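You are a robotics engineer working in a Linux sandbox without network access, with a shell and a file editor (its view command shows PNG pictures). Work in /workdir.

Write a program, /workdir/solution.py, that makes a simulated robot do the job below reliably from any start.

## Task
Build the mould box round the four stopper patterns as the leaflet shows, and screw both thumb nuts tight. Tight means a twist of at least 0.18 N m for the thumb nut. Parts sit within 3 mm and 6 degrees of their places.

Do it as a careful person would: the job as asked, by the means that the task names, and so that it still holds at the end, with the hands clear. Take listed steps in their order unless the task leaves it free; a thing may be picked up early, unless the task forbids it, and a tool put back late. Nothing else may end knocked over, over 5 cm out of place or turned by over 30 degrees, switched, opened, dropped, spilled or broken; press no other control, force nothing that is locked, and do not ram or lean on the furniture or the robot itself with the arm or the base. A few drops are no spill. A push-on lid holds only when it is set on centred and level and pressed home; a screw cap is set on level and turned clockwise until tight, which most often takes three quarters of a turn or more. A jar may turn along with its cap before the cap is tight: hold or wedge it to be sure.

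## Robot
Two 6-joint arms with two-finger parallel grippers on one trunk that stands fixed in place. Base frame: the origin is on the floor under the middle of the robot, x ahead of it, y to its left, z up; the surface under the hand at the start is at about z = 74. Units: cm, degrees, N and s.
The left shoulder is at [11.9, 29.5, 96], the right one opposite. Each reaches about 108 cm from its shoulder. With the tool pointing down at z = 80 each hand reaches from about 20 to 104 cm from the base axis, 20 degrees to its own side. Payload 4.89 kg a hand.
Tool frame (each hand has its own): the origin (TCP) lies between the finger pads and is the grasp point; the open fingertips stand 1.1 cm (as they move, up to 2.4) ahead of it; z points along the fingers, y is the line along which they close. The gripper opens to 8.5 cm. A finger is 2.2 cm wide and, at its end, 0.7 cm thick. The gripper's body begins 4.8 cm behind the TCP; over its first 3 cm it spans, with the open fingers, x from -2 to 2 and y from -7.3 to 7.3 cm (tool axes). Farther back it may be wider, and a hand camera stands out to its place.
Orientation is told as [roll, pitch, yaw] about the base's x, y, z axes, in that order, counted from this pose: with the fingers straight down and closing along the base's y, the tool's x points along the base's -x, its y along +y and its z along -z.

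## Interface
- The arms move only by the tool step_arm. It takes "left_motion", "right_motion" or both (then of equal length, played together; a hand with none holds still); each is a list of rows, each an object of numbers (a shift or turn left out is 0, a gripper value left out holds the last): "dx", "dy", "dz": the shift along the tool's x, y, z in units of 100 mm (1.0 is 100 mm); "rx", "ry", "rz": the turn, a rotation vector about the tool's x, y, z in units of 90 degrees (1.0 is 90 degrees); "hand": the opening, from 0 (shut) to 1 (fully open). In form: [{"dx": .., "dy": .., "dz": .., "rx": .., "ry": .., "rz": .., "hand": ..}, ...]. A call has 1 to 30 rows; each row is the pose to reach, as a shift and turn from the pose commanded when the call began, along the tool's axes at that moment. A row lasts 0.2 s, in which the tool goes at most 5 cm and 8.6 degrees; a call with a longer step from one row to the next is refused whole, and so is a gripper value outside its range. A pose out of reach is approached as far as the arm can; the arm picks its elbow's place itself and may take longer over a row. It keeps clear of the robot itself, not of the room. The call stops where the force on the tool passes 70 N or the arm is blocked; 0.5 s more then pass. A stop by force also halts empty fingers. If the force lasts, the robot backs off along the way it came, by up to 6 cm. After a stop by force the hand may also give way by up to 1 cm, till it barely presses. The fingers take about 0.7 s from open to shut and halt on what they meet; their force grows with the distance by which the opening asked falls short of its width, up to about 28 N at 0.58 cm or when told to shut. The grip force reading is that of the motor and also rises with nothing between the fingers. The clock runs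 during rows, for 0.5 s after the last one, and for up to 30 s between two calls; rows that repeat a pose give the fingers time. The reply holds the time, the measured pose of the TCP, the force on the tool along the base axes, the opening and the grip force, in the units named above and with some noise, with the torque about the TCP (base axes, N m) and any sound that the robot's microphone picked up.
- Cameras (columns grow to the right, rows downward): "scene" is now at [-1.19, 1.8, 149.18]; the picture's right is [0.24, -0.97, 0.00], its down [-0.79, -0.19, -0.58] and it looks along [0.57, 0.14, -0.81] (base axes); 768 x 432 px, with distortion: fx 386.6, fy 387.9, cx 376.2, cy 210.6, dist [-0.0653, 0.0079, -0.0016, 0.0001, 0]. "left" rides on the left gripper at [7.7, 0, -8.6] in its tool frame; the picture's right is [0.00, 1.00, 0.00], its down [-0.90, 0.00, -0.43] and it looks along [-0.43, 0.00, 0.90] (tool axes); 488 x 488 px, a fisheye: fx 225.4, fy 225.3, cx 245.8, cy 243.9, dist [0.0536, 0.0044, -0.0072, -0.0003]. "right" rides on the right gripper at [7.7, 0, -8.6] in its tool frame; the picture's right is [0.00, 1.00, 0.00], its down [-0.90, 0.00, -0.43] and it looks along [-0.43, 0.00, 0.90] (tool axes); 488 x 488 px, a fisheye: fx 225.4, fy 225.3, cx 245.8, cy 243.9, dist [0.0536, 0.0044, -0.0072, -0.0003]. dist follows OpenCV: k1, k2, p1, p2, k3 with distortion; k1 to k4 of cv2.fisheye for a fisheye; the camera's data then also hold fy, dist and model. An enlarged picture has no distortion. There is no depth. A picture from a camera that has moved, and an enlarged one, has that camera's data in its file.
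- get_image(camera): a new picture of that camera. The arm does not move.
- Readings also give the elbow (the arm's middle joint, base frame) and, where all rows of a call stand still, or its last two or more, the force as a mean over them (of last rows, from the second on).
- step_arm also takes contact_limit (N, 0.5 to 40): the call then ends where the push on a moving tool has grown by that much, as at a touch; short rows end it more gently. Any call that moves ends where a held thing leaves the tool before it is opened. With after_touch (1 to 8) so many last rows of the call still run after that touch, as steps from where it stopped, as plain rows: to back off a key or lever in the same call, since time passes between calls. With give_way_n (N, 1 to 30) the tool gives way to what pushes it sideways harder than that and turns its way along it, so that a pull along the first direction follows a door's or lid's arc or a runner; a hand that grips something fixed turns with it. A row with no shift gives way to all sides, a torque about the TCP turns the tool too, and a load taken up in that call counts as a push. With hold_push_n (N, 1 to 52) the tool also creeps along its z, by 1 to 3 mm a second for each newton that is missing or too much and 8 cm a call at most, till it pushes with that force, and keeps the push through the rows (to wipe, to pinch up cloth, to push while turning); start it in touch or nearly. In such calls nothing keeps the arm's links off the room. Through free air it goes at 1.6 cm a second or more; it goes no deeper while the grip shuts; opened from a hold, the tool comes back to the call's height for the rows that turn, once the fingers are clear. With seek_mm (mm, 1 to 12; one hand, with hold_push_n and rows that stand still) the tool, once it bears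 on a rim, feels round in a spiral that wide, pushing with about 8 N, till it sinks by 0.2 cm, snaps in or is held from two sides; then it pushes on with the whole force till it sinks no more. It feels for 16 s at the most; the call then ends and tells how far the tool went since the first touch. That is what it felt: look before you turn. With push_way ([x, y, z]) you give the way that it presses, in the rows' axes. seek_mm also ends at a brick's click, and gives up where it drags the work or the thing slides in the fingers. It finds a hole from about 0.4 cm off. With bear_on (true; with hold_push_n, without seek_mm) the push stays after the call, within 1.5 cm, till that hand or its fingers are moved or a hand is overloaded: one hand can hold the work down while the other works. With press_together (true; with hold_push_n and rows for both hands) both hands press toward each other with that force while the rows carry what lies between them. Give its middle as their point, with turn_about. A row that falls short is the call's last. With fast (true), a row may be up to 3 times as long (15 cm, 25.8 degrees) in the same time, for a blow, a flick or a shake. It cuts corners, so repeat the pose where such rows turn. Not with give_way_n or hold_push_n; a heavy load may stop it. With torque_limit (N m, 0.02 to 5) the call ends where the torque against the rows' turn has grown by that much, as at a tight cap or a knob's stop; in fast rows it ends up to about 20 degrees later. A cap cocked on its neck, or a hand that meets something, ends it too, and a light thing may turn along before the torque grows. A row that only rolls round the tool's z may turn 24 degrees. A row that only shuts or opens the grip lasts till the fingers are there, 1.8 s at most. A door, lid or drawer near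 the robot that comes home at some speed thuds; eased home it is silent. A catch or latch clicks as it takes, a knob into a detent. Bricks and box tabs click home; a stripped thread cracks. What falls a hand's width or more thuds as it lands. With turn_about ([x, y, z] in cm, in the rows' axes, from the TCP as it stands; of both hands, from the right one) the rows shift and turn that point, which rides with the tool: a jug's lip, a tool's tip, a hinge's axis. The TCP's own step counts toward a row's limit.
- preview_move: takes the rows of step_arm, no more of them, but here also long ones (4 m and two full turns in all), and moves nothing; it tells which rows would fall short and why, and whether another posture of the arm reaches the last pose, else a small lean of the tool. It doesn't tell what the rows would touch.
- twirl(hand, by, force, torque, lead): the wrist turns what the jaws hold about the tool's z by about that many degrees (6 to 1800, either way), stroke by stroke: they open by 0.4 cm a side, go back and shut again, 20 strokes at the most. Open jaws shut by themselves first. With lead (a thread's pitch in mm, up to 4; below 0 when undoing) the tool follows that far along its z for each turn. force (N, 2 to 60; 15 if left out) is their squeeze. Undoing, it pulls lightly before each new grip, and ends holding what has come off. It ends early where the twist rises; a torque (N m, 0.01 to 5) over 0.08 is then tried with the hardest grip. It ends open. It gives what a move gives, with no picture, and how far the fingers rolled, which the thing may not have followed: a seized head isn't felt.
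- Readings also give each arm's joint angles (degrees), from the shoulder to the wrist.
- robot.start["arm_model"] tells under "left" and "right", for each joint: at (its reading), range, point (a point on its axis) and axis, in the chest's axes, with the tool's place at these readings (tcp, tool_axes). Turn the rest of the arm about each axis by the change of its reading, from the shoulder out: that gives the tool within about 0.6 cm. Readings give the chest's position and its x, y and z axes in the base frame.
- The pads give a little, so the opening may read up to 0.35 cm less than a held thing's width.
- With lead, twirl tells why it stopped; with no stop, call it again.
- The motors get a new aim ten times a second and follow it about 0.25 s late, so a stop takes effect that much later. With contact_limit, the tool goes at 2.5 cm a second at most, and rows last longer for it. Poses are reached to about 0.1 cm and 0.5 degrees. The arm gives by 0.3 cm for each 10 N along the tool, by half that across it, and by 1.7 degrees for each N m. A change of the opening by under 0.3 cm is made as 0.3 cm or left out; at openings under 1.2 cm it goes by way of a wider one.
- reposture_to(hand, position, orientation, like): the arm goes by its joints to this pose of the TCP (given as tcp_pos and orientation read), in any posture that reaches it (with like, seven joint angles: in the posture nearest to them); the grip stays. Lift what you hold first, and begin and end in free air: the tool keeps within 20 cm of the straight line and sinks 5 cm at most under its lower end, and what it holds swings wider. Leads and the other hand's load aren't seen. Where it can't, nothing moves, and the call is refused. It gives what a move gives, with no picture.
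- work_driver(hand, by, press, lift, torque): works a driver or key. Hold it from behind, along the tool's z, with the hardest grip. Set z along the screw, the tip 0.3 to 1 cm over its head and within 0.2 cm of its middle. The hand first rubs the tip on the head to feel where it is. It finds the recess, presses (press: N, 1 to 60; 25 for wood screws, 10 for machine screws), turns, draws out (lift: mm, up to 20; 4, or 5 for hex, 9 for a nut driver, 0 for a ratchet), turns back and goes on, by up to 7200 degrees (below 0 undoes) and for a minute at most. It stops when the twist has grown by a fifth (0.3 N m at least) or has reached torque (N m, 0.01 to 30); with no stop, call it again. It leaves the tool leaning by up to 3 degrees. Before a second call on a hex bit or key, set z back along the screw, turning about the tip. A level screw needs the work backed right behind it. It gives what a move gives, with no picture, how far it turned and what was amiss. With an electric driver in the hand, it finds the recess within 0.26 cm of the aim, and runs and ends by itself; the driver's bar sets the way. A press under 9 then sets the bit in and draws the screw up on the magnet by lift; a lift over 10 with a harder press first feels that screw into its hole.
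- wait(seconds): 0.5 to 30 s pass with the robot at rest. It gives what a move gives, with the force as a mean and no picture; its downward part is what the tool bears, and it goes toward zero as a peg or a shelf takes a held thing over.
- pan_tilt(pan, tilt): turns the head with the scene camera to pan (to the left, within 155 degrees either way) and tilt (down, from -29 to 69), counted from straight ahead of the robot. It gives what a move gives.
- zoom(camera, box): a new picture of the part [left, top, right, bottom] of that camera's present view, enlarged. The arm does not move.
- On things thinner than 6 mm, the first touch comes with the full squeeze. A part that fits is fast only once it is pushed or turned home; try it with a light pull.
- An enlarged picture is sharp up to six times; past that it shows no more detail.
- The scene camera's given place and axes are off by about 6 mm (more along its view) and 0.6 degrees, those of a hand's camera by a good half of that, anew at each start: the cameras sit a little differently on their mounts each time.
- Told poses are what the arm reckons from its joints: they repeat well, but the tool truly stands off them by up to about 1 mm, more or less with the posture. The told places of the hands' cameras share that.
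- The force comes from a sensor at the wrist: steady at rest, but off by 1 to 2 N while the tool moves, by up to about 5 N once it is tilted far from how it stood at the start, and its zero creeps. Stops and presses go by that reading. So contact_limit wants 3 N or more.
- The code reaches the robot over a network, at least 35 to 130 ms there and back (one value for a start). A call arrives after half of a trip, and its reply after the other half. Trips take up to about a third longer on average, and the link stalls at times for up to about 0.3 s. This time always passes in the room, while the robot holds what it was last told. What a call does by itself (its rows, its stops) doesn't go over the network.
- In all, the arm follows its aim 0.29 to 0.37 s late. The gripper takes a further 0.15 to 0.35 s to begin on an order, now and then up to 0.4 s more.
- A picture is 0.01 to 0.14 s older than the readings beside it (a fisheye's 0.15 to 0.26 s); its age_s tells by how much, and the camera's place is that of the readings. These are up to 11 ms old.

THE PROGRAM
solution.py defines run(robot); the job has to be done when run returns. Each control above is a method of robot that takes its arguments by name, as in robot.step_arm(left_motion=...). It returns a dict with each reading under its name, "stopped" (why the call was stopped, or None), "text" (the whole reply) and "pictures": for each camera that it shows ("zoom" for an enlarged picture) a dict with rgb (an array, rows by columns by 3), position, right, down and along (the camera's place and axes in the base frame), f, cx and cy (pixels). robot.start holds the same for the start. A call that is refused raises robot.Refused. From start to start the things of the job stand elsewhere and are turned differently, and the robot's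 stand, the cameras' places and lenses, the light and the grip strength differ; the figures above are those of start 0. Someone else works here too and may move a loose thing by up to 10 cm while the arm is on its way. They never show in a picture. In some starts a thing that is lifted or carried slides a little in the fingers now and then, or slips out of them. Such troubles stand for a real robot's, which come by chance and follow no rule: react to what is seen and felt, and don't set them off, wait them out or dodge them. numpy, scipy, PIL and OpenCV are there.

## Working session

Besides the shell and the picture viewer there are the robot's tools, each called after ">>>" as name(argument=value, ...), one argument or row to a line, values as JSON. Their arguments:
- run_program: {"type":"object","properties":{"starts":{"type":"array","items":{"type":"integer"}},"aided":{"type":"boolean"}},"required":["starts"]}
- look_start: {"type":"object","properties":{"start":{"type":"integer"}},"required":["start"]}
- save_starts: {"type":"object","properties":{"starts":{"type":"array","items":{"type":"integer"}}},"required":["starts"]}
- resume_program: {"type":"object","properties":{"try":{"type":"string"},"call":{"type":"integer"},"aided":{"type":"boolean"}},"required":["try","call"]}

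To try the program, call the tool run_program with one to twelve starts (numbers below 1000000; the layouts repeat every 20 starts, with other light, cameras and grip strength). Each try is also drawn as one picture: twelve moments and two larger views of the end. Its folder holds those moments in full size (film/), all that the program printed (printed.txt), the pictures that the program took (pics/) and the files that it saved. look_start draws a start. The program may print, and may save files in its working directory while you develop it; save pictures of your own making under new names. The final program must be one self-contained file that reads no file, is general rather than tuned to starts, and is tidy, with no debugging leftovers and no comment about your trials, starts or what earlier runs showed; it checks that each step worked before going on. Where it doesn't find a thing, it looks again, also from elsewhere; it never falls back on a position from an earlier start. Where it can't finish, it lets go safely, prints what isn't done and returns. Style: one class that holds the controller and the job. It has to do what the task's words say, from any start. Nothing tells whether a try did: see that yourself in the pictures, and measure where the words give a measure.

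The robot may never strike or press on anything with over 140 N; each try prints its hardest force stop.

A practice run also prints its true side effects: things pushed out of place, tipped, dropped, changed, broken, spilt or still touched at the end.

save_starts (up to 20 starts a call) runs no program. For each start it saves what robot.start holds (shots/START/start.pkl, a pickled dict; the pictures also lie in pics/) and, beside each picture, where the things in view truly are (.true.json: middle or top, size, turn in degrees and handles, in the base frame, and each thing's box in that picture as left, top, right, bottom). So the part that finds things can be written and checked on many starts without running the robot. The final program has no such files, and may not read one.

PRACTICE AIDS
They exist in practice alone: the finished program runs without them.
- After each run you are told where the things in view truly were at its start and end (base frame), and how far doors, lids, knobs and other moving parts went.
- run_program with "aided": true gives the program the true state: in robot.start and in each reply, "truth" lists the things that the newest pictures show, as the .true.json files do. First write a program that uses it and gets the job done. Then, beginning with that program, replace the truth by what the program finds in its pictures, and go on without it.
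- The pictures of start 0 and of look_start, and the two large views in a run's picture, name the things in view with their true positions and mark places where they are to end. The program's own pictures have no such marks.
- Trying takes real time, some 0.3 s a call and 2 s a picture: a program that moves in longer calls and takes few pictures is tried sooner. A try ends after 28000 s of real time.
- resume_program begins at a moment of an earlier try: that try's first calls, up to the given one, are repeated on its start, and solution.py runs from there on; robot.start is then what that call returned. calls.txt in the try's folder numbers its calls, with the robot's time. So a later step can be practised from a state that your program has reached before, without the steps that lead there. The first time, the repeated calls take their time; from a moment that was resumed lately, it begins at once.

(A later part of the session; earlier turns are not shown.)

```bash
cd /workdir && sed -n 420,942p src/a_core.py
```

```text
    if not options:
        raise RuntimeError(f"the hands cannot pass the {kind.name} on")
    return min(options, key=lambda option: option[0])[1:]


def slide_spread(kind):
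    """How far a part may have slid in the fingers. A dome is too small to tell its depth and tilt by."""
    return np.array((0.05, 0.1, 0.3, 1.5, 1.5, 0) if kind is DOME else (0.3, 0.2, 0.3, 5, 5, 0.5))


def threading(kind, depth):
    """The poses, in its seat's frame, by which a wall enters its two slots one end after the other."""
    half, poses = kind.half[0], []
    for inward, first, second in ((0.15, 0.45, 1.5), (0.15, -0.6, 0.45), (-0.04, -0.6, 0.45),
                                  (-0.1, -0.6, -0.3), (0, -0.9, -0.9)):
        slope = np.degrees(np.arcsin((second - first) / (2 * half)))
        poses.append(pose((inward - half, 0, depth + first), turn((0, -slope, 0))) @ pose((half, 0, 0)))
    return poses


# ---------------------------------------------------------------------- pictures


def ramp(value, start, end):
    return np.clip((value - start) / (end - start), 0, 1)


def table_tone(rgb):
    """The table's log colour in a picture, or None where little of the table shows."""
    log = np.log(cv2.blur(rgb, (5, 5))[::4, ::4] + 6.0).reshape(-1, 3)
    red, blue = log[:, 0] - log[:, 1], log[:, 2] - log[:, 1]
    brown = (red > 0.06) & (red < 0.45) & (blue < -0.06) & (blue > -0.4) & (log[:, 1] > 3.7)
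    brown &= np.abs(red + blue) < 0.14
    if brown.mean() < 0.25:
        return None
    return np.array([np.median(channel[brown]) for channel in (red, blue, log[:, 1])])


def roughness(image):
    return np.sqrt(np.maximum(cv2.blur(image * image, (5, 5)) - cv2.blur(image, (5, 5)) ** 2, 0))


def dip(view, image):
    """How far each pixel lies below what is round it, for spots as small as the parts."""
    size = int(np.clip(4.5 * view.focal / max(view.told[2, 3] - TABLE - 8, 8), 15, 400))
    return cv2.morphologyEx(image, cv2.MORPH_BLACKHAT, np.ones((size, size), np.uint8))


def colour_score(view, colour):
    """How well each pixel has the colour, from 0 to 1, judged against the table's tone."""
    if colour not in view.scores:
        red, blue, light = view.tones
        warmth, edge = red - blue, red - 0.32 + 0.17 * blue
        view.scores[colour] = {
            "red": lambda: ramp(red, 0.4, 0.65) * ramp(blue, -0.55, -0.35) * ramp(blue, 0.3, 0.15),
            "green": lambda: ramp(red, -0.05, -0.3) * ramp(blue, -0.05, -0.2),
            "blue": lambda: ramp(blue, 0.2, 0.36) * ramp(red, 0.1, -0.05),
            "orange": lambda: ramp(edge, -0.08, 0.02) * ramp(blue, -0.25, -0.45),
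            "yellow": lambda: ramp(edge, 0.04, -0.04) * ramp(red, -0.25, -0.1) * np.maximum(
                ramp(blue, -0.45, -0.7), ramp(blue, -0.2, -0.3) * ramp(light, 0.65, 0.8)),
            "black": lambda: (ramp(np.hypot(red, blue), 0.5, 0.35)
                              * np.maximum(ramp(light, -0.45, -0.8), ramp(warmth, 0.2, 0.1) * ramp(light, 0.25, 0.05))
                              * ramp(dip(view, cv2.blur(light + 1.5 * warmth, (3, 3))), 0.3, 0.6)),
            "white": lambda: (ramp(np.hypot(red, blue), 0.24, 0.14) * ramp(light, -0.5, -0.25)),
            "table": lambda: (ramp(warmth, 0.08, 0.14) * ramp(warmth, 0.62, 0.54)
                              * ramp(np.abs(red + blue), 0.12, 0.08)
                              * ramp(light, -0.9, -0.7) * ramp(light, 0.5, 0.4) * ramp(roughness(light), 0.13, 0.08)),
        }[colour]().astype(np.float32)
    return view.scores[colour]


def project(view, points):
    local = carry(view.sight, points)
    return view.focal * local[..., :2] / np.maximum(local[..., 2:], 1.0) + view.centre


def point_at(view, pixel, z):
    """Where a pixel's ray meets the level z."""
    camera = inverse(view.sight)
    ray = camera[:3, :3] @ np.r_[(np.asarray(pixel) - view.centre) / view.focal, 1.0]
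    return camera[:3, 3] + ray * (z - camera[2, 3]) / min(ray[2], -1e-3)


def paint(mask, outlines):
    for outline in outlines:
        hull = cv2.convexHull(np.clip(outline, -2e4, 2e4).astype(np.float32))
        cv2.fillConvexPoly(mask, np.round(hull[:, 0] * 16).astype(np.int32), 1, shift=4)
    return mask


def cover(view, solids):
    """The pixels that the solids (base frame) cover, with a small rim."""
    outlines = [project(view, solid) for solid in solids if carry(view.sight, solid)[:, 2].min() > 1]
    rim = 2 * int(1.5 + view.focal / 300) + 1
    return cv2.dilate(paint(np.zeros(view.free.shape, np.uint8), outlines), np.ones((rim, rim)))


def hide(view, solids):
    """The view with the solids masked out as well."""
    return SimpleNamespace(**{**vars(view), "free": view.free * (1 - cover(view, solids))})


def pick_pixels(image, pixels):
    pixels = np.asarray(pixels, np.float32)
    return cv2.remap(image, pixels[..., 0], pixels[..., 1], cv2.INTER_LINEAR)


def match(view, kind, frame, slack):
    """Slides the part's silhouette over its colour, by up to slack cm.

    Gives how well it fills the silhouette and no more (1 at best) and the shifted pose,
    or None where too little of the place shows."""
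    middle = middle_of(kind, frame)
    depth = carry(view.sight, middle)[2]
    if depth < 4:
        return None
    shrink = min(1.0, 16 * depth / view.focal)
    per_cm = shrink * view.focal / depth
    outlines = [project(view, carry(frame, solid)) * shrink for solid in kind.solids]
    rim, room = int(0.45 * per_cm + 1.5), int(slack * per_cm + 1)
    low = np.floor(np.vstack(outlines).min(0)) - rim - 1
    size = (np.ceil(np.vstack(outlines).max(0)) + rim + 2 - low).astype(int)
    if size.max() > 1500 or (low + size < 0).any() or (low > shrink * np.array(view.free.shape[::-1])).any():
        return None
    inside = paint(np.zeros(size[::-1], np.uint8), [outline - low for outline in outlines])
    around = cv2.dilate(inside, cv2.getStructuringElement(cv2.MORPH_ELLIPSE, (2 * rim + 1,) * 2)) - inside
    warp = np.array([[shrink, 0, room - low[0]], [0, shrink, room - low[1]]])
    score, free = (cv2.warpAffine(image, warp, tuple(int(n) for n in size + 2 * room))
                   for image in (colour_score(view, kind.colour), view.free))
    means, shown = [], []
    for region in (inside.astype(np.float32), around.astype(np.float32)):
        seen = cv2.matchTemplate(free, region, cv2.TM_CCORR)
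        means.append(cv2.matchTemplate(score * free, region, cv2.TM_CCORR) / np.maximum(seen, 1))
        shown.append(seen / region.sum())
    if shown[0][room, room] < 0.55 or shown[1][room, room] < 0.25:
        return None
    quality = np.where((shown[0] > 0.5) & (shown[1] > 0.2), means[0] - 1.8 * means[1], -1)
    row, column = np.unravel_index(quality.argmax(), quality.shape)
    pixel = project(view, middle) + np.array([column - room, row - room]) / shrink
    return float(quality.max()), pose(point_at(view, pixel, middle[2]) - middle) @ frame


def along_loop(loop, flat, spacing):
    """Evenly spread points of a closed line and the normals of its picture there."""
    ahead = np.roll(flat, -1, 0) - flat
    length = np.linalg.norm(ahead, axis=1) + 1e-9
    marks = np.arange(spacing / 2, min(length.sum(), 6000), spacing)
    starts = np.cumsum(length) - length
    leg = np.searchsorted(starts, marks, side="right") - 1
    share = ((marks - starts[leg]) / length[leg])[:, None]
    normal = ahead[leg][:, ::-1] * (1, -1) / length[leg, None]
    return loop[leg] * (1 - share) + np.roll(loop, -1, 0)[leg] * share, normal


def trace(view, kind, frame, spacing=4.0):
    """The points of a part where the view shows an edge, their normals in the picture,
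    and whether each lies on the silhouette (its normal then points outward)."""
    flats = [project(view, carry(frame, solid)) for solid in kind.solids]
    hulls = [cv2.convexHull(flat.astype(np.float32), returnPoints=False)[:, 0] for flat in flats]
    found = []
    for index, (solid, flat, hull) in enumerate(zip(kind.solids, flats, hulls)):
        points, normals = along_loop(solid[hull], flat[hull], spacing)
        pixels, keep = project(view, carry(frame, points)), np.ones(len(points), bool)
        for other in set(range(len(flats))) - {index}:
            corners = flats[other][hulls[other]]
            outward = (np.roll(corners, -1, 0) - corners)[:, ::-1] * (1, -1)
            outward /= np.linalg.norm(outward, axis=1, keepdims=True) + 1e-9
            keep &= ((pixels + 1.5 * normals) @ outward.T - (corners * outward).sum(1)).max(1) > 1.0
        found.append((points[keep], normals[keep], np.ones(keep.sum(), bool)))
    eye = inverse(view.sight @ frame)[2, 3]
    for mark in kind.marks:
        if eye > kind.height if mark[0, 2] > 0 else eye < 0:
            points, normals = along_loop(mark, project(view, carry(frame, mark)), spacing)
            found.append((points, normals, np.zeros(len(points), bool)))
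    points, normals, outer = (np.concatenate(column) for column in zip(*found))
    shown = pick_pixels(view.free, project(view, carry(frame, points))[None])[0] > 0.99
    return points[shown], normals[shown], outer[shown]


def find_edges(view, kind, frame, radius):
    """Looks for each traced point's edge within radius pixels along its normal.

    Gives the points, the normals, the edges' pixels and a weight (0 where there is none)."""
    points, normals, outer = trace(view, kind, frame)
    if len(points) < 4:
        return np.zeros((0, 3)), np.zeros((0, 2)), np.zeros((0, 2)), np.zeros(0)
    pixels = project(view, carry(frame, points))
    steps = np.arange(-radius - 3, radius + 3.1, 0.5)
    lines = pixels[:, None] + steps[:, None] * normals[:, None]
    tangents = normals[:, None, ::-1] * (1, -1)
    root = np.sqrt(sum(pick_pixels(view.rgb, lines + side * tangents) + 6.0 for side in (-1, 0, 1)) / 3 / view.light)
    colours = 2 * root - root.mean(2, keepdims=True)
    slope = np.linalg.norm(ndimage.gaussian_filter1d(colours, 1.5, axis=1, order=1), axis=2) * 2
    own = pick_pixels(colour_score(view, kind.colour), lines)
    drop = np.roll(own, 5, 1) - np.roll(own, -5, 1)
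    merit = np.sqrt(slope) * np.where(outer[:, None], np.clip(0.35 + drop, 0.1, 1), 1)
    merit *= np.exp(-0.5 * (steps / (0.5 + radius)) ** 2) * (np.abs(steps) <= radius)
    merit *= (slope >= np.roll(slope, 1, 1)) & (slope >= np.roll(slope, -1, 1))
    merit *= pick_pixels(view.free, lines) > 0.99
    rows, best = np.arange(len(points)), np.clip(merit.argmax(1), 1, len(steps) - 2)
    before, peak, after = (slope[rows, best + i] for i in (-1, 0, 1))
    offset = steps[best] + 0.25 * np.clip((before - after) / (before - 2 * peak + after - 1e-9), -1, 1)
    return points, normals, pixels + offset[:, None] * normals, ramp(peak, 0.012, 0.04) * (merit.max(1) > 0)


def fit(views, kind, frame, spread, search=0.25, base_axes=False):
    """Pulls a part's pose onto the edges in the views.

    spread holds how far each of its six freedoms (about its middle, in its own or the base's axes)
    may be off, search how far the edges may be. Gives the pose and the share of edges that agree."""
    stiffness = 1 / np.maximum(np.asarray(spread, float), 1e-4) ** 2
    centre = pose((0, 0, kind.height / 2), frame[:3, :3].T if base_axes else np.eye(3))
    total, current, support = np.zeros(6), frame, 0.0
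    for share in (1.0, 0.6, 0.35, 0.2, 0.0, 0.0):
        sightings = []
        for view in views:
            depth = max(carry(view.sight, current[:3, 3])[2], 4.0)
            radius = max(2.5, share * search * view.focal / depth)
            sightings.append((view, radius, *find_edges(view, kind, current, radius)))
        for _ in range(3):
            curvature, pull, agreed = np.diag(stiffness), -stiffness * total, []
            for view, radius, points, normals, edges, weight in sightings:
                local = carry(view.sight @ current, points)
                miss = ((edges - project(view, carry(current, points))) * normals).sum(1)
                towards = np.c_[normals, -(normals * local[:, :2]).sum(1) / local[:, 2]]
                towards = towards * view.focal / local[:, 2:] @ (view.sight @ current @ centre)[:3, :3]
                slope = np.c_[towards, np.radians(np.cross(carry(inverse(centre), points), towards))]
                agreed.append((np.abs(miss) < 1.0 + view.focal / 1500) & (weight > 0))
                weight = weight / (1 + (3 * miss / radius) ** 2) / 4
                curvature = curvature + slope.T @ (slope * weight[:, None])
                pull = pull + slope.T @ (weight * miss)
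            total = total + np.linalg.solve(curvature, pull)
            current = frame @ centre @ nudge(total) @ inverse(centre)
        agreed = np.concatenate(agreed)
        support = agreed.sum() / max(len(agreed), 25)
    return current, float(support)


def calibrate(groups, frame):
    """Finds from views of the base plate how the camera truly sits on its mount.

    Within a group of views only the wrist has rolled, so they share the arm's own small error.
    Gives the camera's correction, the plate's pose and the share of edges that agree."""
    sightings = []
    for group, views in enumerate(groups):
        for view in views:
            seen, _ = fit([view], PLATE, frame, (1, 1, 0.5, 0, 0, 2), search=0.8)
            sightings.append((group, view, *find_edges(view, PLATE, seen, 2.5)))

    def misses(guess):
        found = []
        for group, view, points, normals, edges, weight in sightings:
            plate = pose(guess[9:].reshape(-1, 3)[group]) @ frame @ upright(*guess[6:8], 0, guess[8])
            trial = SimpleNamespace(sight=inverse(view.told @ nudge(guess[:6])), focal=view.focal, centre=view.centre)
            found.append(((edges - project(trial, carry(plate, points))) * normals).sum(1)[weight > 0.3])
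        return np.concatenate(found)

    guess = np.zeros(9 + 3 * len(groups))
    for scale in (5.0, 0.4):
        guess = least_squares(lambda step: np.r_[scale * np.arcsinh(misses(step) / scale), 2 * step[:6],
                                                 15 * step[9:]], guess).x
    agreed = np.abs(misses(guess)) < 1.0
    return guess[:6], frame @ upright(*guess[6:8], 0, guess[8]), agreed.sum() / max(len(agreed), 100)


def ring_colours(views, frame):
    """How well each ring of the plate (rows) shows each pattern's colour (columns)."""
    shares = np.zeros((len(RING_X), len(PATTERNS)))
    for row, x in enumerate(RING_X):
        spots = [(view, project(view, carry(frame, circle(1.0, DECK, x)))[None]) for view in views]
        shown = sum(pick_pixels(view.free, spot).sum() for view, spot in spots)
        for column, colour in enumerate(PATTERNS):
            shares[row, column] = sum(pick_pixels(colour_score(view, colour) * view.free, spot).sum()
                                      for view, spot in spots) / max(shown, 20)
    return shares


def read_rings(views, frame):
    """The colours of the plate's rings, along its x."""
    colours = [list(PATTERNS)[column] for column in ring_colours(views, frame).argmax(1)]
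    if len(set(colours)) < len(PATTERNS):
        raise LookupError("the rings of the base plate could not be told apart")
    return colours


# ---------------------------------------------------------------------- maps of the table

CELL = 0.3
MAP_X, MAP_Y = np.arange(18, 122, CELL), np.arange(-66, 80, CELL)
MAP_ORIGIN = np.array([MAP_X[0], MAP_Y[0]])
LEVELS = np.array([1.3, 1.95, 2.3, 3.3, 4.7, 6.1, 7.1, 8.6, 9.8, 11, 13, 15, 17, 20, 23, 26, 29, 60])


def from_above(view, image, z):
    """A picture laid out on the map's cells as if all that it shows were at the level z."""
    lens = np.array([[view.focal, 0, view.centre[0]], [0, view.focal, view.centre[1]], [0, 0, 1]])
    cells = np.array([[0, CELL, MAP_X[0]], [CELL, 0, MAP_Y[0]], [0, 0, z], [0, 0, 1]])
    warp = lens @ view.sight[:3] @ cells
    ahead = warp[2, 0] * np.arange(len(MAP_Y)) + warp[2, 1] * np.arange(len(MAP_X))[:, None] + warp[2, 2] > 1
    return ahead * cv2.warpPerspective(image, warp, (len(MAP_Y), len(MAP_X)),
                                       flags=cv2.INTER_LINEAR | cv2.WARP_INVERSE_MAP)


def colour_map(views, colour, levels):
    """For each cell, the share of the views that show the colour there at the levels."""
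    total, count = np.zeros((2, len(MAP_X), len(MAP_Y)), np.float32)
    for view in views:
        for z in levels:
            total += from_above(view, colour_score(view, colour) * view.free, z)
            count += from_above(view, view.free, z)
    return total / np.maximum(count, 0.7 * len(levels))


def footprint(solids, margin=0.0):
    """The map's cells under the solids (base frame)."""
    mask = paint(np.zeros((len(MAP_X), len(MAP_Y)), np.uint8),
                 [((solid[:, :2] - MAP_ORIGIN) / CELL)[:, ::-1] for solid in solids])
    size = 2 * int(round(margin / CELL)) + 1
    return cv2.dilate(mask, cv2.getStructuringElement(cv2.MORPH_ELLIPSE, (size, size))) > 0


def candidates(views, kind, count, where=None):
    """The upright poses on the table at which the views best show a part's colour and plan."""
    foot = TABLE + kind.foot
    evidence = colour_map(views, kind.colour, foot + kind.height * np.array([0.45, 0.7, 0.95]))
    half = int(np.hypot(*kind.half) / CELL + 5)
    best, best_yaw = np.full(evidence.shape, -1.0, np.float32), np.zeros(evidence.shape)
    for yaw in np.arange(0, 180, 2.5) if kind.fold == 180 else [0.0]:
        plan = [(solid[:, :2] / CELL + half)[:, ::-1] for solid in placed(kind, upright(0, 0, 0, yaw))]
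        inside = paint(np.zeros((2 * half + 1,) * 2, np.uint8), plan)
        around = cv2.dilate(inside, np.ones((9, 9))) - cv2.dilate(inside, np.ones((3, 3)))
        response = cv2.filter2D(evidence, -1, (inside / inside.sum() - around / around.sum()).astype(np.float32))
        best_yaw[response > best] = yaw
        best = np.maximum(best, response)
    if where is not None:
        best[~where] = -1
    found = []
    while len(found) < count and best.max() > 0.1:
        i, j = np.unravel_index(best.argmax(), best.shape)
        found.append(upright(MAP_X[i], MAP_Y[j], foot, best_yaw[i, j]))
        best[footprint(placed(kind, found[-1]), 1.0)] = -1
    return found


def confirm(views, kind, frame, slack=0.5):
    """How well the views together show the part near the pose, and the pose they agree on."""
    best, yaws = (0.0, frame), {45: range(-18, 19, 9), 90: range(-45, 45, 15), 180: (-2, -1, 0, 1, 2)}
    for yaw in yaws.get(kind.fold, [0]) if tilt_of(frame) < 10 else [0]:
        trial = frame @ upright(0, 0, 0, yaw)
        hits = sorted(filter(None, (match(view, kind, trial, slack) for view in views)), key=lambda hit: -hit[0])
        hits = hits[:int(np.ceil(0.75 * len(hits)))]
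        if hits and np.mean([hit[0] for hit in hits]) > best[0]:
            place = np.median([hit[1][:3, 3] for hit in hits], axis=0)
            best = (float(np.mean([hit[0] for hit in hits])), pose(place, trial[:3, :3]))
    return best


def carve(views, known):
    """The height of what stands on the table besides the known solids.

    A place is empty down to the lowest level through which the views see the table. What
    hides the table up to its far edge is a leaflet that leans back, and then comes the wall."""
    height = np.full((len(MAP_X), len(MAP_Y)), 8.5, np.float32)
    bare = [np.maximum(colour_score(view, "table"), cover(view, known)) * view.free for view in views]
    for z in (6.0, 4.6, 3.2, 2.2, 1.2, 0.0):
        clear = sum(from_above(view, image, TABLE + z) for view, image in zip(views, bare))
        seen = sum(from_above(view, view.free, TABLE + z) for view in views)
        height[clear > np.clip(0.35 * seen, 0.5, 2.2)] = z
    height = ndimage.grey_opening(height, 3)
    patches, _ = ndimage.label(ndimage.binary_opening(height == 0, np.ones((7, 7))))
    table = patches == np.bincount(patches[patches > 0]).argmax()
    far = np.where(table, MAP_X[:, None], -np.inf).max(0)
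    behind = MAP_X[:, None] - np.maximum(far, 60)
    height = np.where(behind > 0, np.clip(2.6 * behind, 8.5, 29), height)
    height[MAP_X > np.percentile(far[far > 0], 85) + CELL] = 60
    return height


def relief(height, solids):
    """For each of the LEVELS, how far each cell is from anything that rises over the level below."""
    height = height.copy()
    for solid in solids:
        height[footprint([solid]) & (height < solid[:, 2].max() - TABLE)] = solid[:, 2].max() - TABLE
    return np.array([CELL * (cv2.distanceTransform((height <= level).astype(np.uint8), cv2.DIST_L2, 5) - 0.5)
                     for level in np.r_[0.1, LEVELS[:-1]]])


def clearance(ranges, points):
    """How far each point keeps off the things in a relief."""
    rows, columns = np.clip(np.round((points[:, :2] - MAP_ORIGIN) / CELL), 0, np.subtract(ranges.shape[1:], 1)).astype(int).T
    return np.maximum(ranges[:, rows, columns], points[:, 2] - TABLE - LEVELS[:, None]).min(0)


def arm_clearance(ranges, side, tool, points):
    """How far the wrist and the points (tool frame) keep off the things in a relief, and the hand off the table."""
    joints, spread = posture(side, tool).joints, carry(tool, points)
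    return min(clearance(ranges, spread).min(), clearance(ranges, joints).min() - 6,
               spread[points[:, 2] < -3, 2].min() - TABLE, joints[:, 2].min() - 6 - TABLE)


def best_route(ranges, side, start, goal, points):
    """The lowest route on which the points (tool frame) pass over all loose things and keep off the rest."""
    floor = max(TABLE + 11.4 - (points @ tool[2, :3]).min() for tool in (start, goal))
    routes = []
    for lift, back in product((0, 3, 7, 12, 18), (0, 8, 20)):
        path = route(side, start, goal, max(floor, min(start[2, 3], goal[2, 3])) + lift, back)
        rooms = np.array([arm_clearance(ranges, side, tool, points) for tool in path])
        routes.append((5 * (np.maximum(2.5 - rooms, 0) ** 3).sum() + lift / 10 + back / 10, path))
        if rooms.min() > 2.0:
            break
    return min(routes, key=lambda option: option[0])[1]


def make_view(picture, tone, opening, correction):
    """A picture with its camera, its colours against the table's tone and the hand masked out."""
    told = camera_pose(picture)
    log = np.log(cv2.GaussianBlur(picture["rgb"].astype(np.float32), (0, 0), 0.9) + 6)
    tones = (log[..., 0] - log[..., 1] - float(tone[0]) + 0.19, log[..., 2] - log[..., 1] - float(tone[1]) - 0.18,
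             log[..., 1] - float(tone[2]))
    view = SimpleNamespace(told=told, sight=inverse(told @ nudge(correction)), tool=told @ inverse(MOUNT),
                           focal=picture["f"], centre=np.array([picture["cx"], picture["cy"]]) - 0.5,
                           rgb=picture["rgb"], light=np.exp(tone[2]), tones=tones, scores={},
                           free=np.pad(np.ones(np.subtract(log.shape[:2], 4), np.float32), 2))
    return hide(view, [carry(view.tool, solid) for solid in finger_solids(opening) + [PALM]])


def camera_pose(picture):
    left, _, right = np.linalg.svd(np.array([picture[axis] for axis in ("right", "down", "along")]).T)
    return pose(picture["position"], left @ right)


def find_parts(views, wanted, taken):
    """The loose parts that the views show outside the taken solids, the likeliest of each kind first."""
    bare = colour_map(views, "table", [TABLE])
    parts, where = [], ~footprint(taken, 0.5)
    for kind in LOOSE_KINDS:
        found = []
        for frame in candidates(views, kind, wanted[kind.name] + 6, where) if wanted[kind.name] else []:
            quality, frame = confirm(views, kind, frame)
            solids = placed(kind, frame)
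            around = footprint(solids, 3.0) & ~footprint(solids, 1.0)
            quality *= 0.5 + 0.5 * ramp(bare[around].sum() / max(around.sum(), 1), 0.1, 0.45)
            if quality > 0.3:
                found.append(SimpleNamespace(kind=kind, pose=frame, quality=quality))
        found.sort(key=lambda part: -part.quality)
        for part in found[:wanted[kind.name]]:
            where &= ~footprint(placed(kind, part.pose), 0.7)
            parts.append(part)
        for view in views:
            view.scores.pop(kind.colour, None)
    return parts


def find_rack(parts):
    """The solids of the rack, which holds two long walls in a row each and the short ones in a third."""
    long = [part.pose for part in parts if part.kind is LONG_WALL]
    short = [part.pose for part in parts if part.kind is SHORT_WALL]
    if len(long) < 2 or not short:
        return []
    middle = min(long, key=lambda frame: gap(frame, short[0]))
    return placed(RACK, pose((*middle[:2, 3], TABLE), middle[:3, :3]))


def patches(views, kind, count):
    """The places on the table at which the views best show a patch of a part's colour and size."""
    evidence = colour_map(views, kind.colour, TABLE + np.array([0.4, 1.2, 2.2]))
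    reach = min(kind.size, 4.0) / CELL
    response = ndimage.gaussian_filter(evidence, 0.6 * reach) - ndimage.gaussian_filter(evidence, 1.8 * reach)
    peaks = np.argwhere((response == ndimage.maximum_filter(response, int(2 * reach) + 3)) & (response > 0.03))
    return [MAP_ORIGIN + CELL * peak for peak in sorted(peaks, key=lambda peak: -response[tuple(peak)])[:count]]


def triangulate(views, kind, frame, slack):
    """How well the views show the part turned as in the pose, and the pose shifted to where their rays meet."""
    curvature, qualities = 0.002 * np.eye(3), []
    pull = curvature @ middle_of(kind, frame)
    for view in views:
        hit = match(view, kind, frame, slack)
        if hit and hit[0] > 0:
            eye = inverse(view.sight)[:3, 3]
            ray = middle_of(kind, hit[1]) - eye
            across = hit[0] ** 2 * (np.eye(3) - np.outer(ray, ray) / (ray @ ray))
            curvature, pull = curvature + across, pull + across @ eye
            qualities.append(hit[0])
    shift = np.linalg.solve(curvature, pull) - middle_of(kind, frame)
    return sum(qualities) / len(views), pose(shift) @ frame


def lying_poses(views, kind, place):
    """For each of a part's rests, the poses near a place that fit the views best."""
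    slack, poses = 1.2 + kind.size / 3, []
    for tilt in kind.rests:
        plain = not kind.fold and tilt in (0, 180)
        period = kind.fold if tilt in (0, 180) else 180 if kind.ends_alike and tilt == 90 else 360
        trials = [triangulate(views, kind, on_table(kind, upright(*place, 0, yaw) @ turned(kind, (tilt, 0, 0))), slack)
                  for yaw in ([0] if plain else np.arange(0, period, min(50 / kind.size, 15)))]
        best = max(range(len(trials)), key=lambda index: trials[index][0])
        poses.append(trials[best])
        if period == 360:
            poses.append(trials[(best + len(trials) // 2) % len(trials)])
    return [frame for quality, frame in poses if quality > max(0.15, 0.6 * max(pair[0] for pair in poses))]


def locate(views, kind):
    """The pose of a part that may have fallen, or None if the views do not show one."""
    found = []
    for place in patches(views, kind, 4):
        spot = np.r_[place, TABLE + 1]
        near = [view for view in views if pick_pixels(view.free, project(view, circle(1, spot[2], *place))[None]).any()]
        near = sorted(near, key=lambda view: np.linalg.norm(inverse(view.sight)[:3, 3] - spot))[:4]
        for frame in lying_poses(near, kind, place) if near else []:
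            aloft = heights(kind, frame).min() - TABLE
            if aloft < 0.8 and not kind.flat:
                frame, spread = on_table(kind, frame), (0.5, 0.5, 0.03, 1.0, 1.0, 10)
            else:
                spread = (0.5, 0.5, 0.5, 8, 8, 8)
            for search in (0.7, 0.25):
                frame, support = fit(near, kind, frame, spread, search, base_axes=True)
            hits = [hit[0] for hit in (match(view, kind, frame, 0.05) for view in near) if hit]
            dev.log("   rest", kind.name, middle_of(kind, frame), "tilt", tilt_of(frame), "yaw", yaw_of(frame), "aloft", aloft, heights(kind, frame).min() - TABLE, "q", np.array(hits), "sup", support)  # DEV
            if hits and np.mean(hits) > 0.35 and support > 0.45 and -0.5 < heights(kind, frame).min() - TABLE < 9:
                found.append((np.mean(hits) + support, frame))
    return max(found, key=lambda option: option[0])[1] if found else None
```

```bash
cd /workdir && sed -n 1,370p src/b_job.py
```

```text
# ---------------------------------------------------------------------- the job

SURVEY_LANES = {"left": (54, 34, 14), "right": (-42, -23, -4)}
SURVEY_STOPS = ((44, 0), (61, 0), (77, 0), (80, 20))    # x and lean
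SURVEY_Z = 108.0
CLEAR_Z = TABLE + 11.5      # over every loose thing
ROW_UNITS = np.array([10, 10, 10, 90, 90, 90])
PLAY = np.array([0.1, 0.1, 0.1, 0.35, 0.35, 0.35])
GAPE = 1.4                  # how much wider than a part the fingers open
PITCH = 1.0                 # mm, of the studs' thread
NUT_GAP = 0.2               # left under each nut till both are on
SNUG, TIGHT = 0.06, 0.26    # N m
ATTEMPTS = 10


class MouldBuilder:
    """The controller of the two arms, and the job that it does with them.

    One arm works at a time while the other is parked. A step that goes wrong raises
    RuntimeError, or LookupError where a thing is not where it was seen last."""

    def __init__(self, robot):
        self.robot, self.now = robot, robot.start
        self.side = "right"
        self.lens = {side: robot.start["pictures"][side] for side in SIDES}
        self.bias = {side: np.zeros(3) for side in SIDES}
        self.aim = {side: self.tool(side) for side in SIDES}
        self.correction = {side: np.zeros(6) for side in SIDES}
        self.tone = {side: np.array([0.19, -0.18, 4.5]) for side in SIDES}
        self.plate = self.height = self.held = None
        self.trail = None       # where the part in work was last
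        self.seats, self.parts, self.rack, self.failed_grips = [], [], [], []
        self.tight = False

    # ------------------------------------------------------------------ moving

    def tool(self, side=None):
        side = side or self.side
        axes = Rotation.from_euler("xyz", self.now[f"{side}_orientation"], degrees=True).as_matrix()
        return pose(self.now[f"{side}_tcp_pos"] + self.bias[side], axes @ TOOL_DOWN)

    def opening(self):
        return self.now[f"{self.side}_gripper_width"]

    def take(self, reply, aim=None):
        """Takes in a reply. Rows count from the commanded pose, which the arm is within its play of."""
        start, self.now = self.tool()[:3, 3], reply
        if aim is None or reply["stopped"]:
            self.aim[self.side] = self.tool()
        else:
            miss = step_of(inverse(aim) @ self.tool())
            self.aim[self.side] = aim @ nudge(miss - 0.7 * np.clip(miss, -PLAY, PLAY))
        if self.held:
            way = self.tool()[:3, 3] - start
            self.trail = start + way * max(0.5, 1 - 6 / (np.linalg.norm(way) + 1e-6))
            if self.opening() < 0.2 or "left the tool" in (reply["stopped"] or ""):
                kind, self.held = self.held.kind, None
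                raise LookupError(f"the {kind.name} slipped out of the fingers")
        return reply["stopped"]

    def step(self, shifts, opening=None, **options):
        """One call of step_arm, with a row for each shift of the commanded pose."""
        rows = [dict(zip(("dx", "dy", "dz", "rx", "ry", "rz"), (step_of(shift) / ROW_UNITS).tolist()))
                for shift in shifts]
        if opening is not None:
            rows[0]["hand"] = float(np.clip(opening / WIDE_OPEN, 0, 1))
        reply = self.robot.step_arm(**{f"{self.side}_motion": rows}, **options)
        dev.step(self, reply, len(rows), options, self.aim[self.side] @ shifts[-1])  # DEV
        return self.take(reply, None if "hold_push_n" in options else self.aim[self.side] @ shifts[-1])

    def follow(self, path, opening=None, rest=0, **options):
        """Takes the tool through the poses and rests at the last. Tells why it stopped short, if so."""
        path = list(path) + [path[-1]] * rest
        while path:
            aim = self.aim[self.side]
            path[:1] = between(self.side, aim, path[0], stride=4.9)
            shifts = list(takewhile(lambda shift: np.linalg.norm(turn_vector(shift)) < 165,
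                                    (inverse(aim) @ tool for tool in path[:30])))
            stopped = self.step(shifts, opening, **options)
            if stopped:
                return stopped
            if np.linalg.norm((self.tool() - path[len(shifts) - 1])[:3, 3]) > 1.5:
                return "it fell short"
            del path[:len(shifts)]
        return None

    def move(self, goal, stride=4.0, **options):
        path = between(self.side, self.aim[self.side], goal, stride)
        return self.follow([pulled_in(self.side, tool) for tool in path], **options)

    def lift(self, height, stride=0.6, **options):
        return self.move(drawn_back(self.aim[self.side], height), stride, **options)

    def press(self, force, rows=6, **options):
        """Pushes straight down with a force."""
        self.step([pose()] * rows, hold_push_n=force, push_way=(-self.tool()[2, :3]).tolist(), **options)

    def set_opening(self, opening):
        self.step([pose()], opening)

    def built_solids(self):
        return placed(STUDS, self.plate) + [solid for seat in self.seats if seat.filled
                                            for solid in placed(seat.kind, self.plate @ seat.pose)]

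    def loose_solids(self, but=None):
        return [solid for part in self.parts if part is not but for solid in placed(part.kind, part.pose)]

    def held_solids(self):
        return placed(self.held.kind, self.tool() @ self.held.grip) if self.held else []

    def known_solids(self, but=None):
        return self.loose_solids(but) + self.built_solids() + placed(PLATE, self.plate) + self.rack

    def hand_and_load(self, opening):
        """Points all over the hand and what it holds, in the tool frame."""
        load = placed(self.held.kind, self.held.grip) if self.held else []
        return np.vstack([hand_points(round(opening + 0.3))] + [edge_points(solid) for solid in load])

    def travel(self, goal, opening=None):
        """Goes up, across and down to a pose by the lowest way that keeps off everything."""
        if self.height is None:
            path = route(self.side, self.aim[self.side], goal, SURVEY_Z, 0)
        else:
            path = best_route(relief(self.height, self.known_solids()), self.side, self.aim[self.side], goal,
                              self.hand_and_load(max(self.opening(), opening or 0)))
        if opening is not None and self.tool()[2, 3] < CLEAR_Z + 2:
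            rise = sum(gap(tool, path[0]) < 0.1 for tool in path)
            stopped = self.follow(path[:rise]) or self.follow(path[rise - 1:], opening, rest=3)
        else:
            stopped = self.follow(path, opening, rest=3)
        if stopped:
            raise RuntimeError(f"the {self.side} arm was stopped on its way: {stopped}")

    def park(self):
        self.travel(hand_pose((42, 62 * SIDES[self.side], SURVEY_Z), 0))

    def take_turn(self, side):
        if self.side != side:
            self.park()
        self.side = side

    # ------------------------------------------------------------------ looking

    def look(self, point, radius):
        """An enlarged view from the working hand of what lies within radius of a point."""
        lens = self.lens[self.side]
        x, y, z = carry(inverse(self.tool() @ MOUNT), point)
        angle = np.arctan2(np.hypot(x, y), z)
        middle = (lens["cx"], lens["cy"]) + lens["f"] * angle * np.array([x, y]) / max(np.hypot(x, y), 1e-6)
        half = int(np.clip(lens["f"] * np.arctan2(radius, np.linalg.norm([x, y, z])), 41, 125))
        left, top = (int(np.clip(place, half + 40, len(lens["rgb"]) - half - 40)) - half for place in middle)
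        box = [left, top, left + 2 * half, top + 2 * half]
        picture = self.robot.zoom(camera=self.side, box=box)["pictures"]["zoom"]
        tone = table_tone(picture["rgb"])
        if tone is not None:
            self.tone[self.side] = tone
        view = make_view(picture, self.tone[self.side], self.opening(), self.correction[self.side])
        drift = 0.15 * np.clip((view.tool - self.tool())[:3, 3], -0.2, 0.2)
        self.bias[self.side] += drift
        self.aim[self.side] = pose(drift) @ self.aim[self.side]
        dev.picture(self, view, picture)  # DEV
        return view

    def scan(self):
        """Views of the whole table, each arm's of its own half."""
        views = {side: [] for side in SIDES}
        for side in SIDES:
            self.take_turn(side)
            self.travel(hand_pose((SURVEY_STOPS[0][0], SURVEY_LANES[side][0], SURVEY_Z), 0), WIDE_OPEN)
            for lane, y in enumerate(SURVEY_LANES[side]):
                for x, lean in SURVEY_STOPS[::-1] if lane % 2 else SURVEY_STOPS:
                    if self.move(hand_pose((x, y, SURVEY_Z), 0, lean), rest=1) is None:
                        views[side].append(self.look((x + 3 + 0.8 * lean, y, TABLE), 30))
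        return views

    def views_round(self, point, radius):
        """Views of a place from four sides."""
        if not self.held and point[1] * SIDES[self.side] < -12:
            self.take_turn(other_side(self.side))
        views = []
        for i, j in QUARTERS:
            x = np.clip(point[0] + 7, 48, 68) + 9 * i
            self.travel(hand_pose((x, point[1] + 9 * j, TABLE + 27), 0, 20 * (point[0] - x > 15)),
                        None if self.held else WIDE_OPEN)
            views.append(hide(self.look(point, radius), self.held_solids()))
        return views

    def survey(self):
        """Finds the plate, the loose parts and all else that stands on the table."""
        views = self.scan()
        everything = views["left"] + views["right"]
        found = candidates(everything, PLATE, 4)
        scores = [ring_colours(everything, frame).max(0).min() for frame in found]
        if max(scores, default=0) < 0.2:
            raise LookupError("the base plate was not found")
        self.plate = found[int(np.argmax(scores))]
        for side in reversed(SIDES):
            self.calibrate(side)
            for view in views[side]:
                view.sight = inverse(view.told @ nudge(self.correction[side]))
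        self.seats = make_seats(read_rings(everything, self.plate))
        self.parts = find_parts(everything, Counter(seat.kind.name for seat in self.seats), placed(PLATE, self.plate))
        self.rack = find_rack(self.parts)
        self.height = carve(everything, self.known_solids())
        dev.survey(self)  # DEV

    def calibrate(self, side):
        """Finds how the hand's camera sits, from views of the plate at several turns and places."""
        self.take_turn(side)
        middle, groups = carry(self.plate, (0, 0, DECK)), []
        heading = np.degrees(np.arctan2(middle[1] - 42 * SIDES[side], middle[0] - 6)) + 12 * SIDES[side]
        for shift, turns in (((0, 11, 31), [0]), ((0, 0, 31), (-120, 0, 120)), ((0, 0, 14), (120, 0, -120)),
                             ((0, -11, 31), [0])):
            groups.append([])
            for angle in turns:
                if self.move(hand_pose(middle + turn((0, 0, heading)) @ shift, heading + angle), rest=3) is None:
                    groups[-1].append(hide(self.look(middle, 15), placed(STUDS, self.plate)))
        correction, plate, support = calibrate(groups, self.plate)
        dev.log("calibrated", side, correction, plate[:2, 3], yaw_of(plate), support)  # DEV
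        if support < 0.6:
            raise LookupError("the base plate could not be measured")
        self.correction[side], self.plate = correction, plate

    def measure(self, part):
        """Measures a loose part from where the hand is. Tells whether it is about where it was thought to be."""
        kind, before = part.kind, part.pose
        view = self.look(middle_of(kind, before), max(6.5, kind.size + 2))
        quality, frame = confirm([view], kind, before, slack=1.0)
        if tilt_of(before) < 10:
            spread = (0.5, 0.5, 0.6 * (kind is FUNNEL), 3 * (kind in WALLS), 0, 8 * bool(kind.fold))
        else:
            spread = (0.5, 0.5, 0, 0, 0, 8 * (tilt_of(before) < 170 or bool(kind.fold)))
        frame, support = fit([view], kind, frame, spread, search=0.35, base_axes=tilt_of(before) >= 10)
        dev.fit(self, "part", view, kind, before, frame, quality, support)  # DEV
        if quality < 0.35 or support < 0.4:
            raise LookupError(f"the {kind.name} is not where it was")
        part.pose = frame
        return (np.linalg.norm(middle_of(kind, before) - middle_of(kind, frame)) < 0.7
                and np.linalg.norm(turn_vector(inverse(before) @ frame)) < 8)

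    def measure_plate(self, seat):
        """Measures the plate from over a seat. Tells whether it is about where it was."""
        middle = carry(self.plate, (0.6 * seat.pose[0, 3], 0.6 * seat.pose[1, 3], DECK))
        view = hide(self.look(middle, 14), self.built_solids() + self.held_solids())
        level = upright(*self.plate[:2, 3], TABLE, yaw_of(self.plate))
        frame, support = fit([view], PLATE, level, (0.5, 0.5, 0.1, 0, 0, 2), search=0.5)
        dev.fit(self, "plate", view, PLATE, self.plate, frame, 0, support)  # DEV
        if support > 0.55:
            self.plate = frame
        return support > 0.55

    def find_plate_again(self):
        """Looks for the plate round where it was."""
        views, fits = self.views_round(self.plate[:3, 3], 24), []
        for frame in [self.plate] + candidates(views, PLATE, 3):
            frame = frame @ upright(0, 0, 0, 180 * (abs(wrap(yaw_of(frame) - yaw_of(self.plate))) > 90))
            for search in (1.5, 0.5):
                frame, support = fit(views, PLATE, frame, (2, 2, 0, 0, 0, 5), search)
            fits.append((support, frame))
        support, frame = max(fits, key=lambda option: option[0])
        dev.log("plate again", frame[:3, 3], yaw_of(frame), support)  # DEV
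        if support < 0.3:
            raise LookupError("the base plate was not found again")
        self.plate = frame

    def find_again(self, kind):
        """The pose of a part, looked for round where it was last or else over the whole table, or None."""
        def locate_in(views):
            others = self.loose_solids() + self.built_solids() + placed(PLATE, self.plate) * (kind in WALLS)
            views = [hide(view, others) for view in views]
            return dev.located(self, views, kind, locate(views, kind))  # DEV
            return locate(views, kind)

        for near in [self.trail, None][self.trail is None:]:
            frame = locate_in(sum(self.scan().values(), []) if near is None else self.views_round(near, 20))
            if frame is not None:
                frame = locate_in(self.views_round(middle_of(kind, frame), kind.size + 3))
            if frame is not None:
                return frame
        return None

    def look_at_held(self):
        kind = self.held.kind
        if kind.flat and not self.held.edgewise:
            return self.look(carry(self.tool(), (0.55 * kind.half[0], 0, 2)), 0.7 * kind.half[0] + 2)
        return self.look(middle_of(kind, self.tool() @ self.held.grip), max(4.0, kind.size + 0.5))

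    def fit_held(self, view, guess, spread):
        """How the held part sits in the tool's frame, and the share of its edges that agree."""
        frame, support = fit([view], self.held.kind, view.tool @ guess, spread, search=0.35)
        dev.fit(self, "held", view, self.held.kind, view.tool @ guess, frame, 0, support)  # DEV
        return inverse(view.tool) @ frame, support

    def note_grip(self, standing):
        """Measures the part between the fingers, which may still stand where its height is known."""
        view = self.look_at_held()
        spread = (0.1, 0.2, 0.003, 0.3, 0.1, 0.5) if standing else (0.1, 0.2, 0.1, 1.5, 1.5, 0.5)
        grip, support = self.fit_held(view, self.held.grip, spread)
        if support > 0.5:
            self.held.grip = grip
        self.held.seen, _ = self.fit_held(view, self.held.grip, slide_spread(self.held.kind))

    def check_grip(self):
        """Follows up a slide of the held part in the fingers."""
        view, spread = self.look_at_held(), slide_spread(self.held.kind)
        _, still = self.fit_held(view, self.held.seen, spread / 60)
        seen, support = self.fit_held(view, self.held.seen, spread)
        if support < 0.5:
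            frame, wider = fit([view], self.held.kind, view.tool @ self.held.seen, 3 * spread, search=1.0)
            seen, support = (inverse(view.tool) @ frame, wider) if wider > support else (seen, support)
        if support > max(0.5, still + 0.2):
            dev.log("SLIDE", step_of(inverse(self.held.seen) @ seen))  # DEV
            self.held.askew |= tilt_of(inverse(self.held.seen) @ seen) > 2.5
            self.held.grip = seen @ inverse(self.held.seen) @ self.held.grip
            self.held.seen = seen

    def inspect(self, seat, gap_left=0.0):
        """Tells whether the part sits in its seat, looking from a second side if the first view leaves doubt."""
        kind, frame, views = seat.kind, raised(self.plate @ seat.pose, gap_left), []
        for shift, play in ((None, 0.06), ((0, 6, 0), 0.2), ((0, -12, 0), 0.2)):
            if shift is None:
                self.lift(max(CLEAR_Z + 4 - self.tool()[2, 3], 4), stride=2, rest=3)
            else:
                self.travel(self.aim[self.side] @ pose(shift))
            views.append(self.look(middle_of(kind, frame), max(5.0, kind.size + 2)))
            seen, support = fit(views, kind, frame, (play, play, 0.4, 2, 2, 2 * bool(kind.fold)))
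            dev.fit(self, "seated", views[-1], kind, frame, seen, 0, support)  # DEV
            if support > 0.6 and is_home(kind, frame, seen):
                return True
        return False

    # ------------------------------------------------------------------ planning

    def place_option(self, seat, side, grasp):
        """The cost, the pose on the plate and the pinch with which the arm best seats a part after a grasp.

        The pose is None where the part has to be laid down again first."""
        kind, options = seat.kind, []
        if grasp.edgewise:
            return 0, None, edge_pinch(kind)
        direct = grasp.steps == 0 and (seat.roomy or abs(grasp.pitch) + abs(grasp.slant) < 10)
        for angle in seat.turns if direct else ():
            spot = seat.pose @ upright(0, 0, 0, angle)
            pinch = pinch_pose(kind, grasp.slant, grasp.pitch, seat.aside * spot[1, 0])
            tool = self.plate @ spot @ pinch
            if reachable(side, tool) and reachable(side, raised(tool, seat.depth + 4)):
                options.append((strain(side, tool), spot, pinch))
        return min(options, key=lambda option: option[0], default=(6, None, pinch_pose(kind, grasp.slant, grasp.pitch)))

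    def plan(self, seat, parts):
        """The part, the arm and the grasp that have the most room and take the fewest steps."""
        best, options = None, {}
        for part in parts:
            ranges = relief(self.height, self.known_solids(but=part))
            for grasp, side in product(grasps(part.kind, part.pose), SIDES):
                if best and best.cost < grasp.cost:
                    break
                key = (side, grasp.edgewise, grasp.slant, round(grasp.pitch))
                cost, spot, pinch = options[key] = options.get(key) or self.place_option(seat, side, grasp)
                _, tool = gripping_pose(part.kind, part.pose, grasp, pinch)
                if reachable(side, tool) and reachable(side, raised(tool, 4)):
                    room = arm_clearance(ranges, side, tool, hand_points(round(grasp.width + GAPE, 1)))
                    failures = sum(gap(tool, other) < 2 and np.linalg.norm(turn_vector(inverse(tool) @ other)) < 25
                                   for other in self.failed_grips)
                    cost += grasp.cost + strain(side, tool) + crowding(room) + 0.3 * (side != self.side) + 4 * failures
                    if not best or cost < best.cost:
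                        best = SimpleNamespace(part=part, side=side, grasp=grasp, pinch=pinch, spot=spot, cost=cost)
                        best.room = room  # DEV
```

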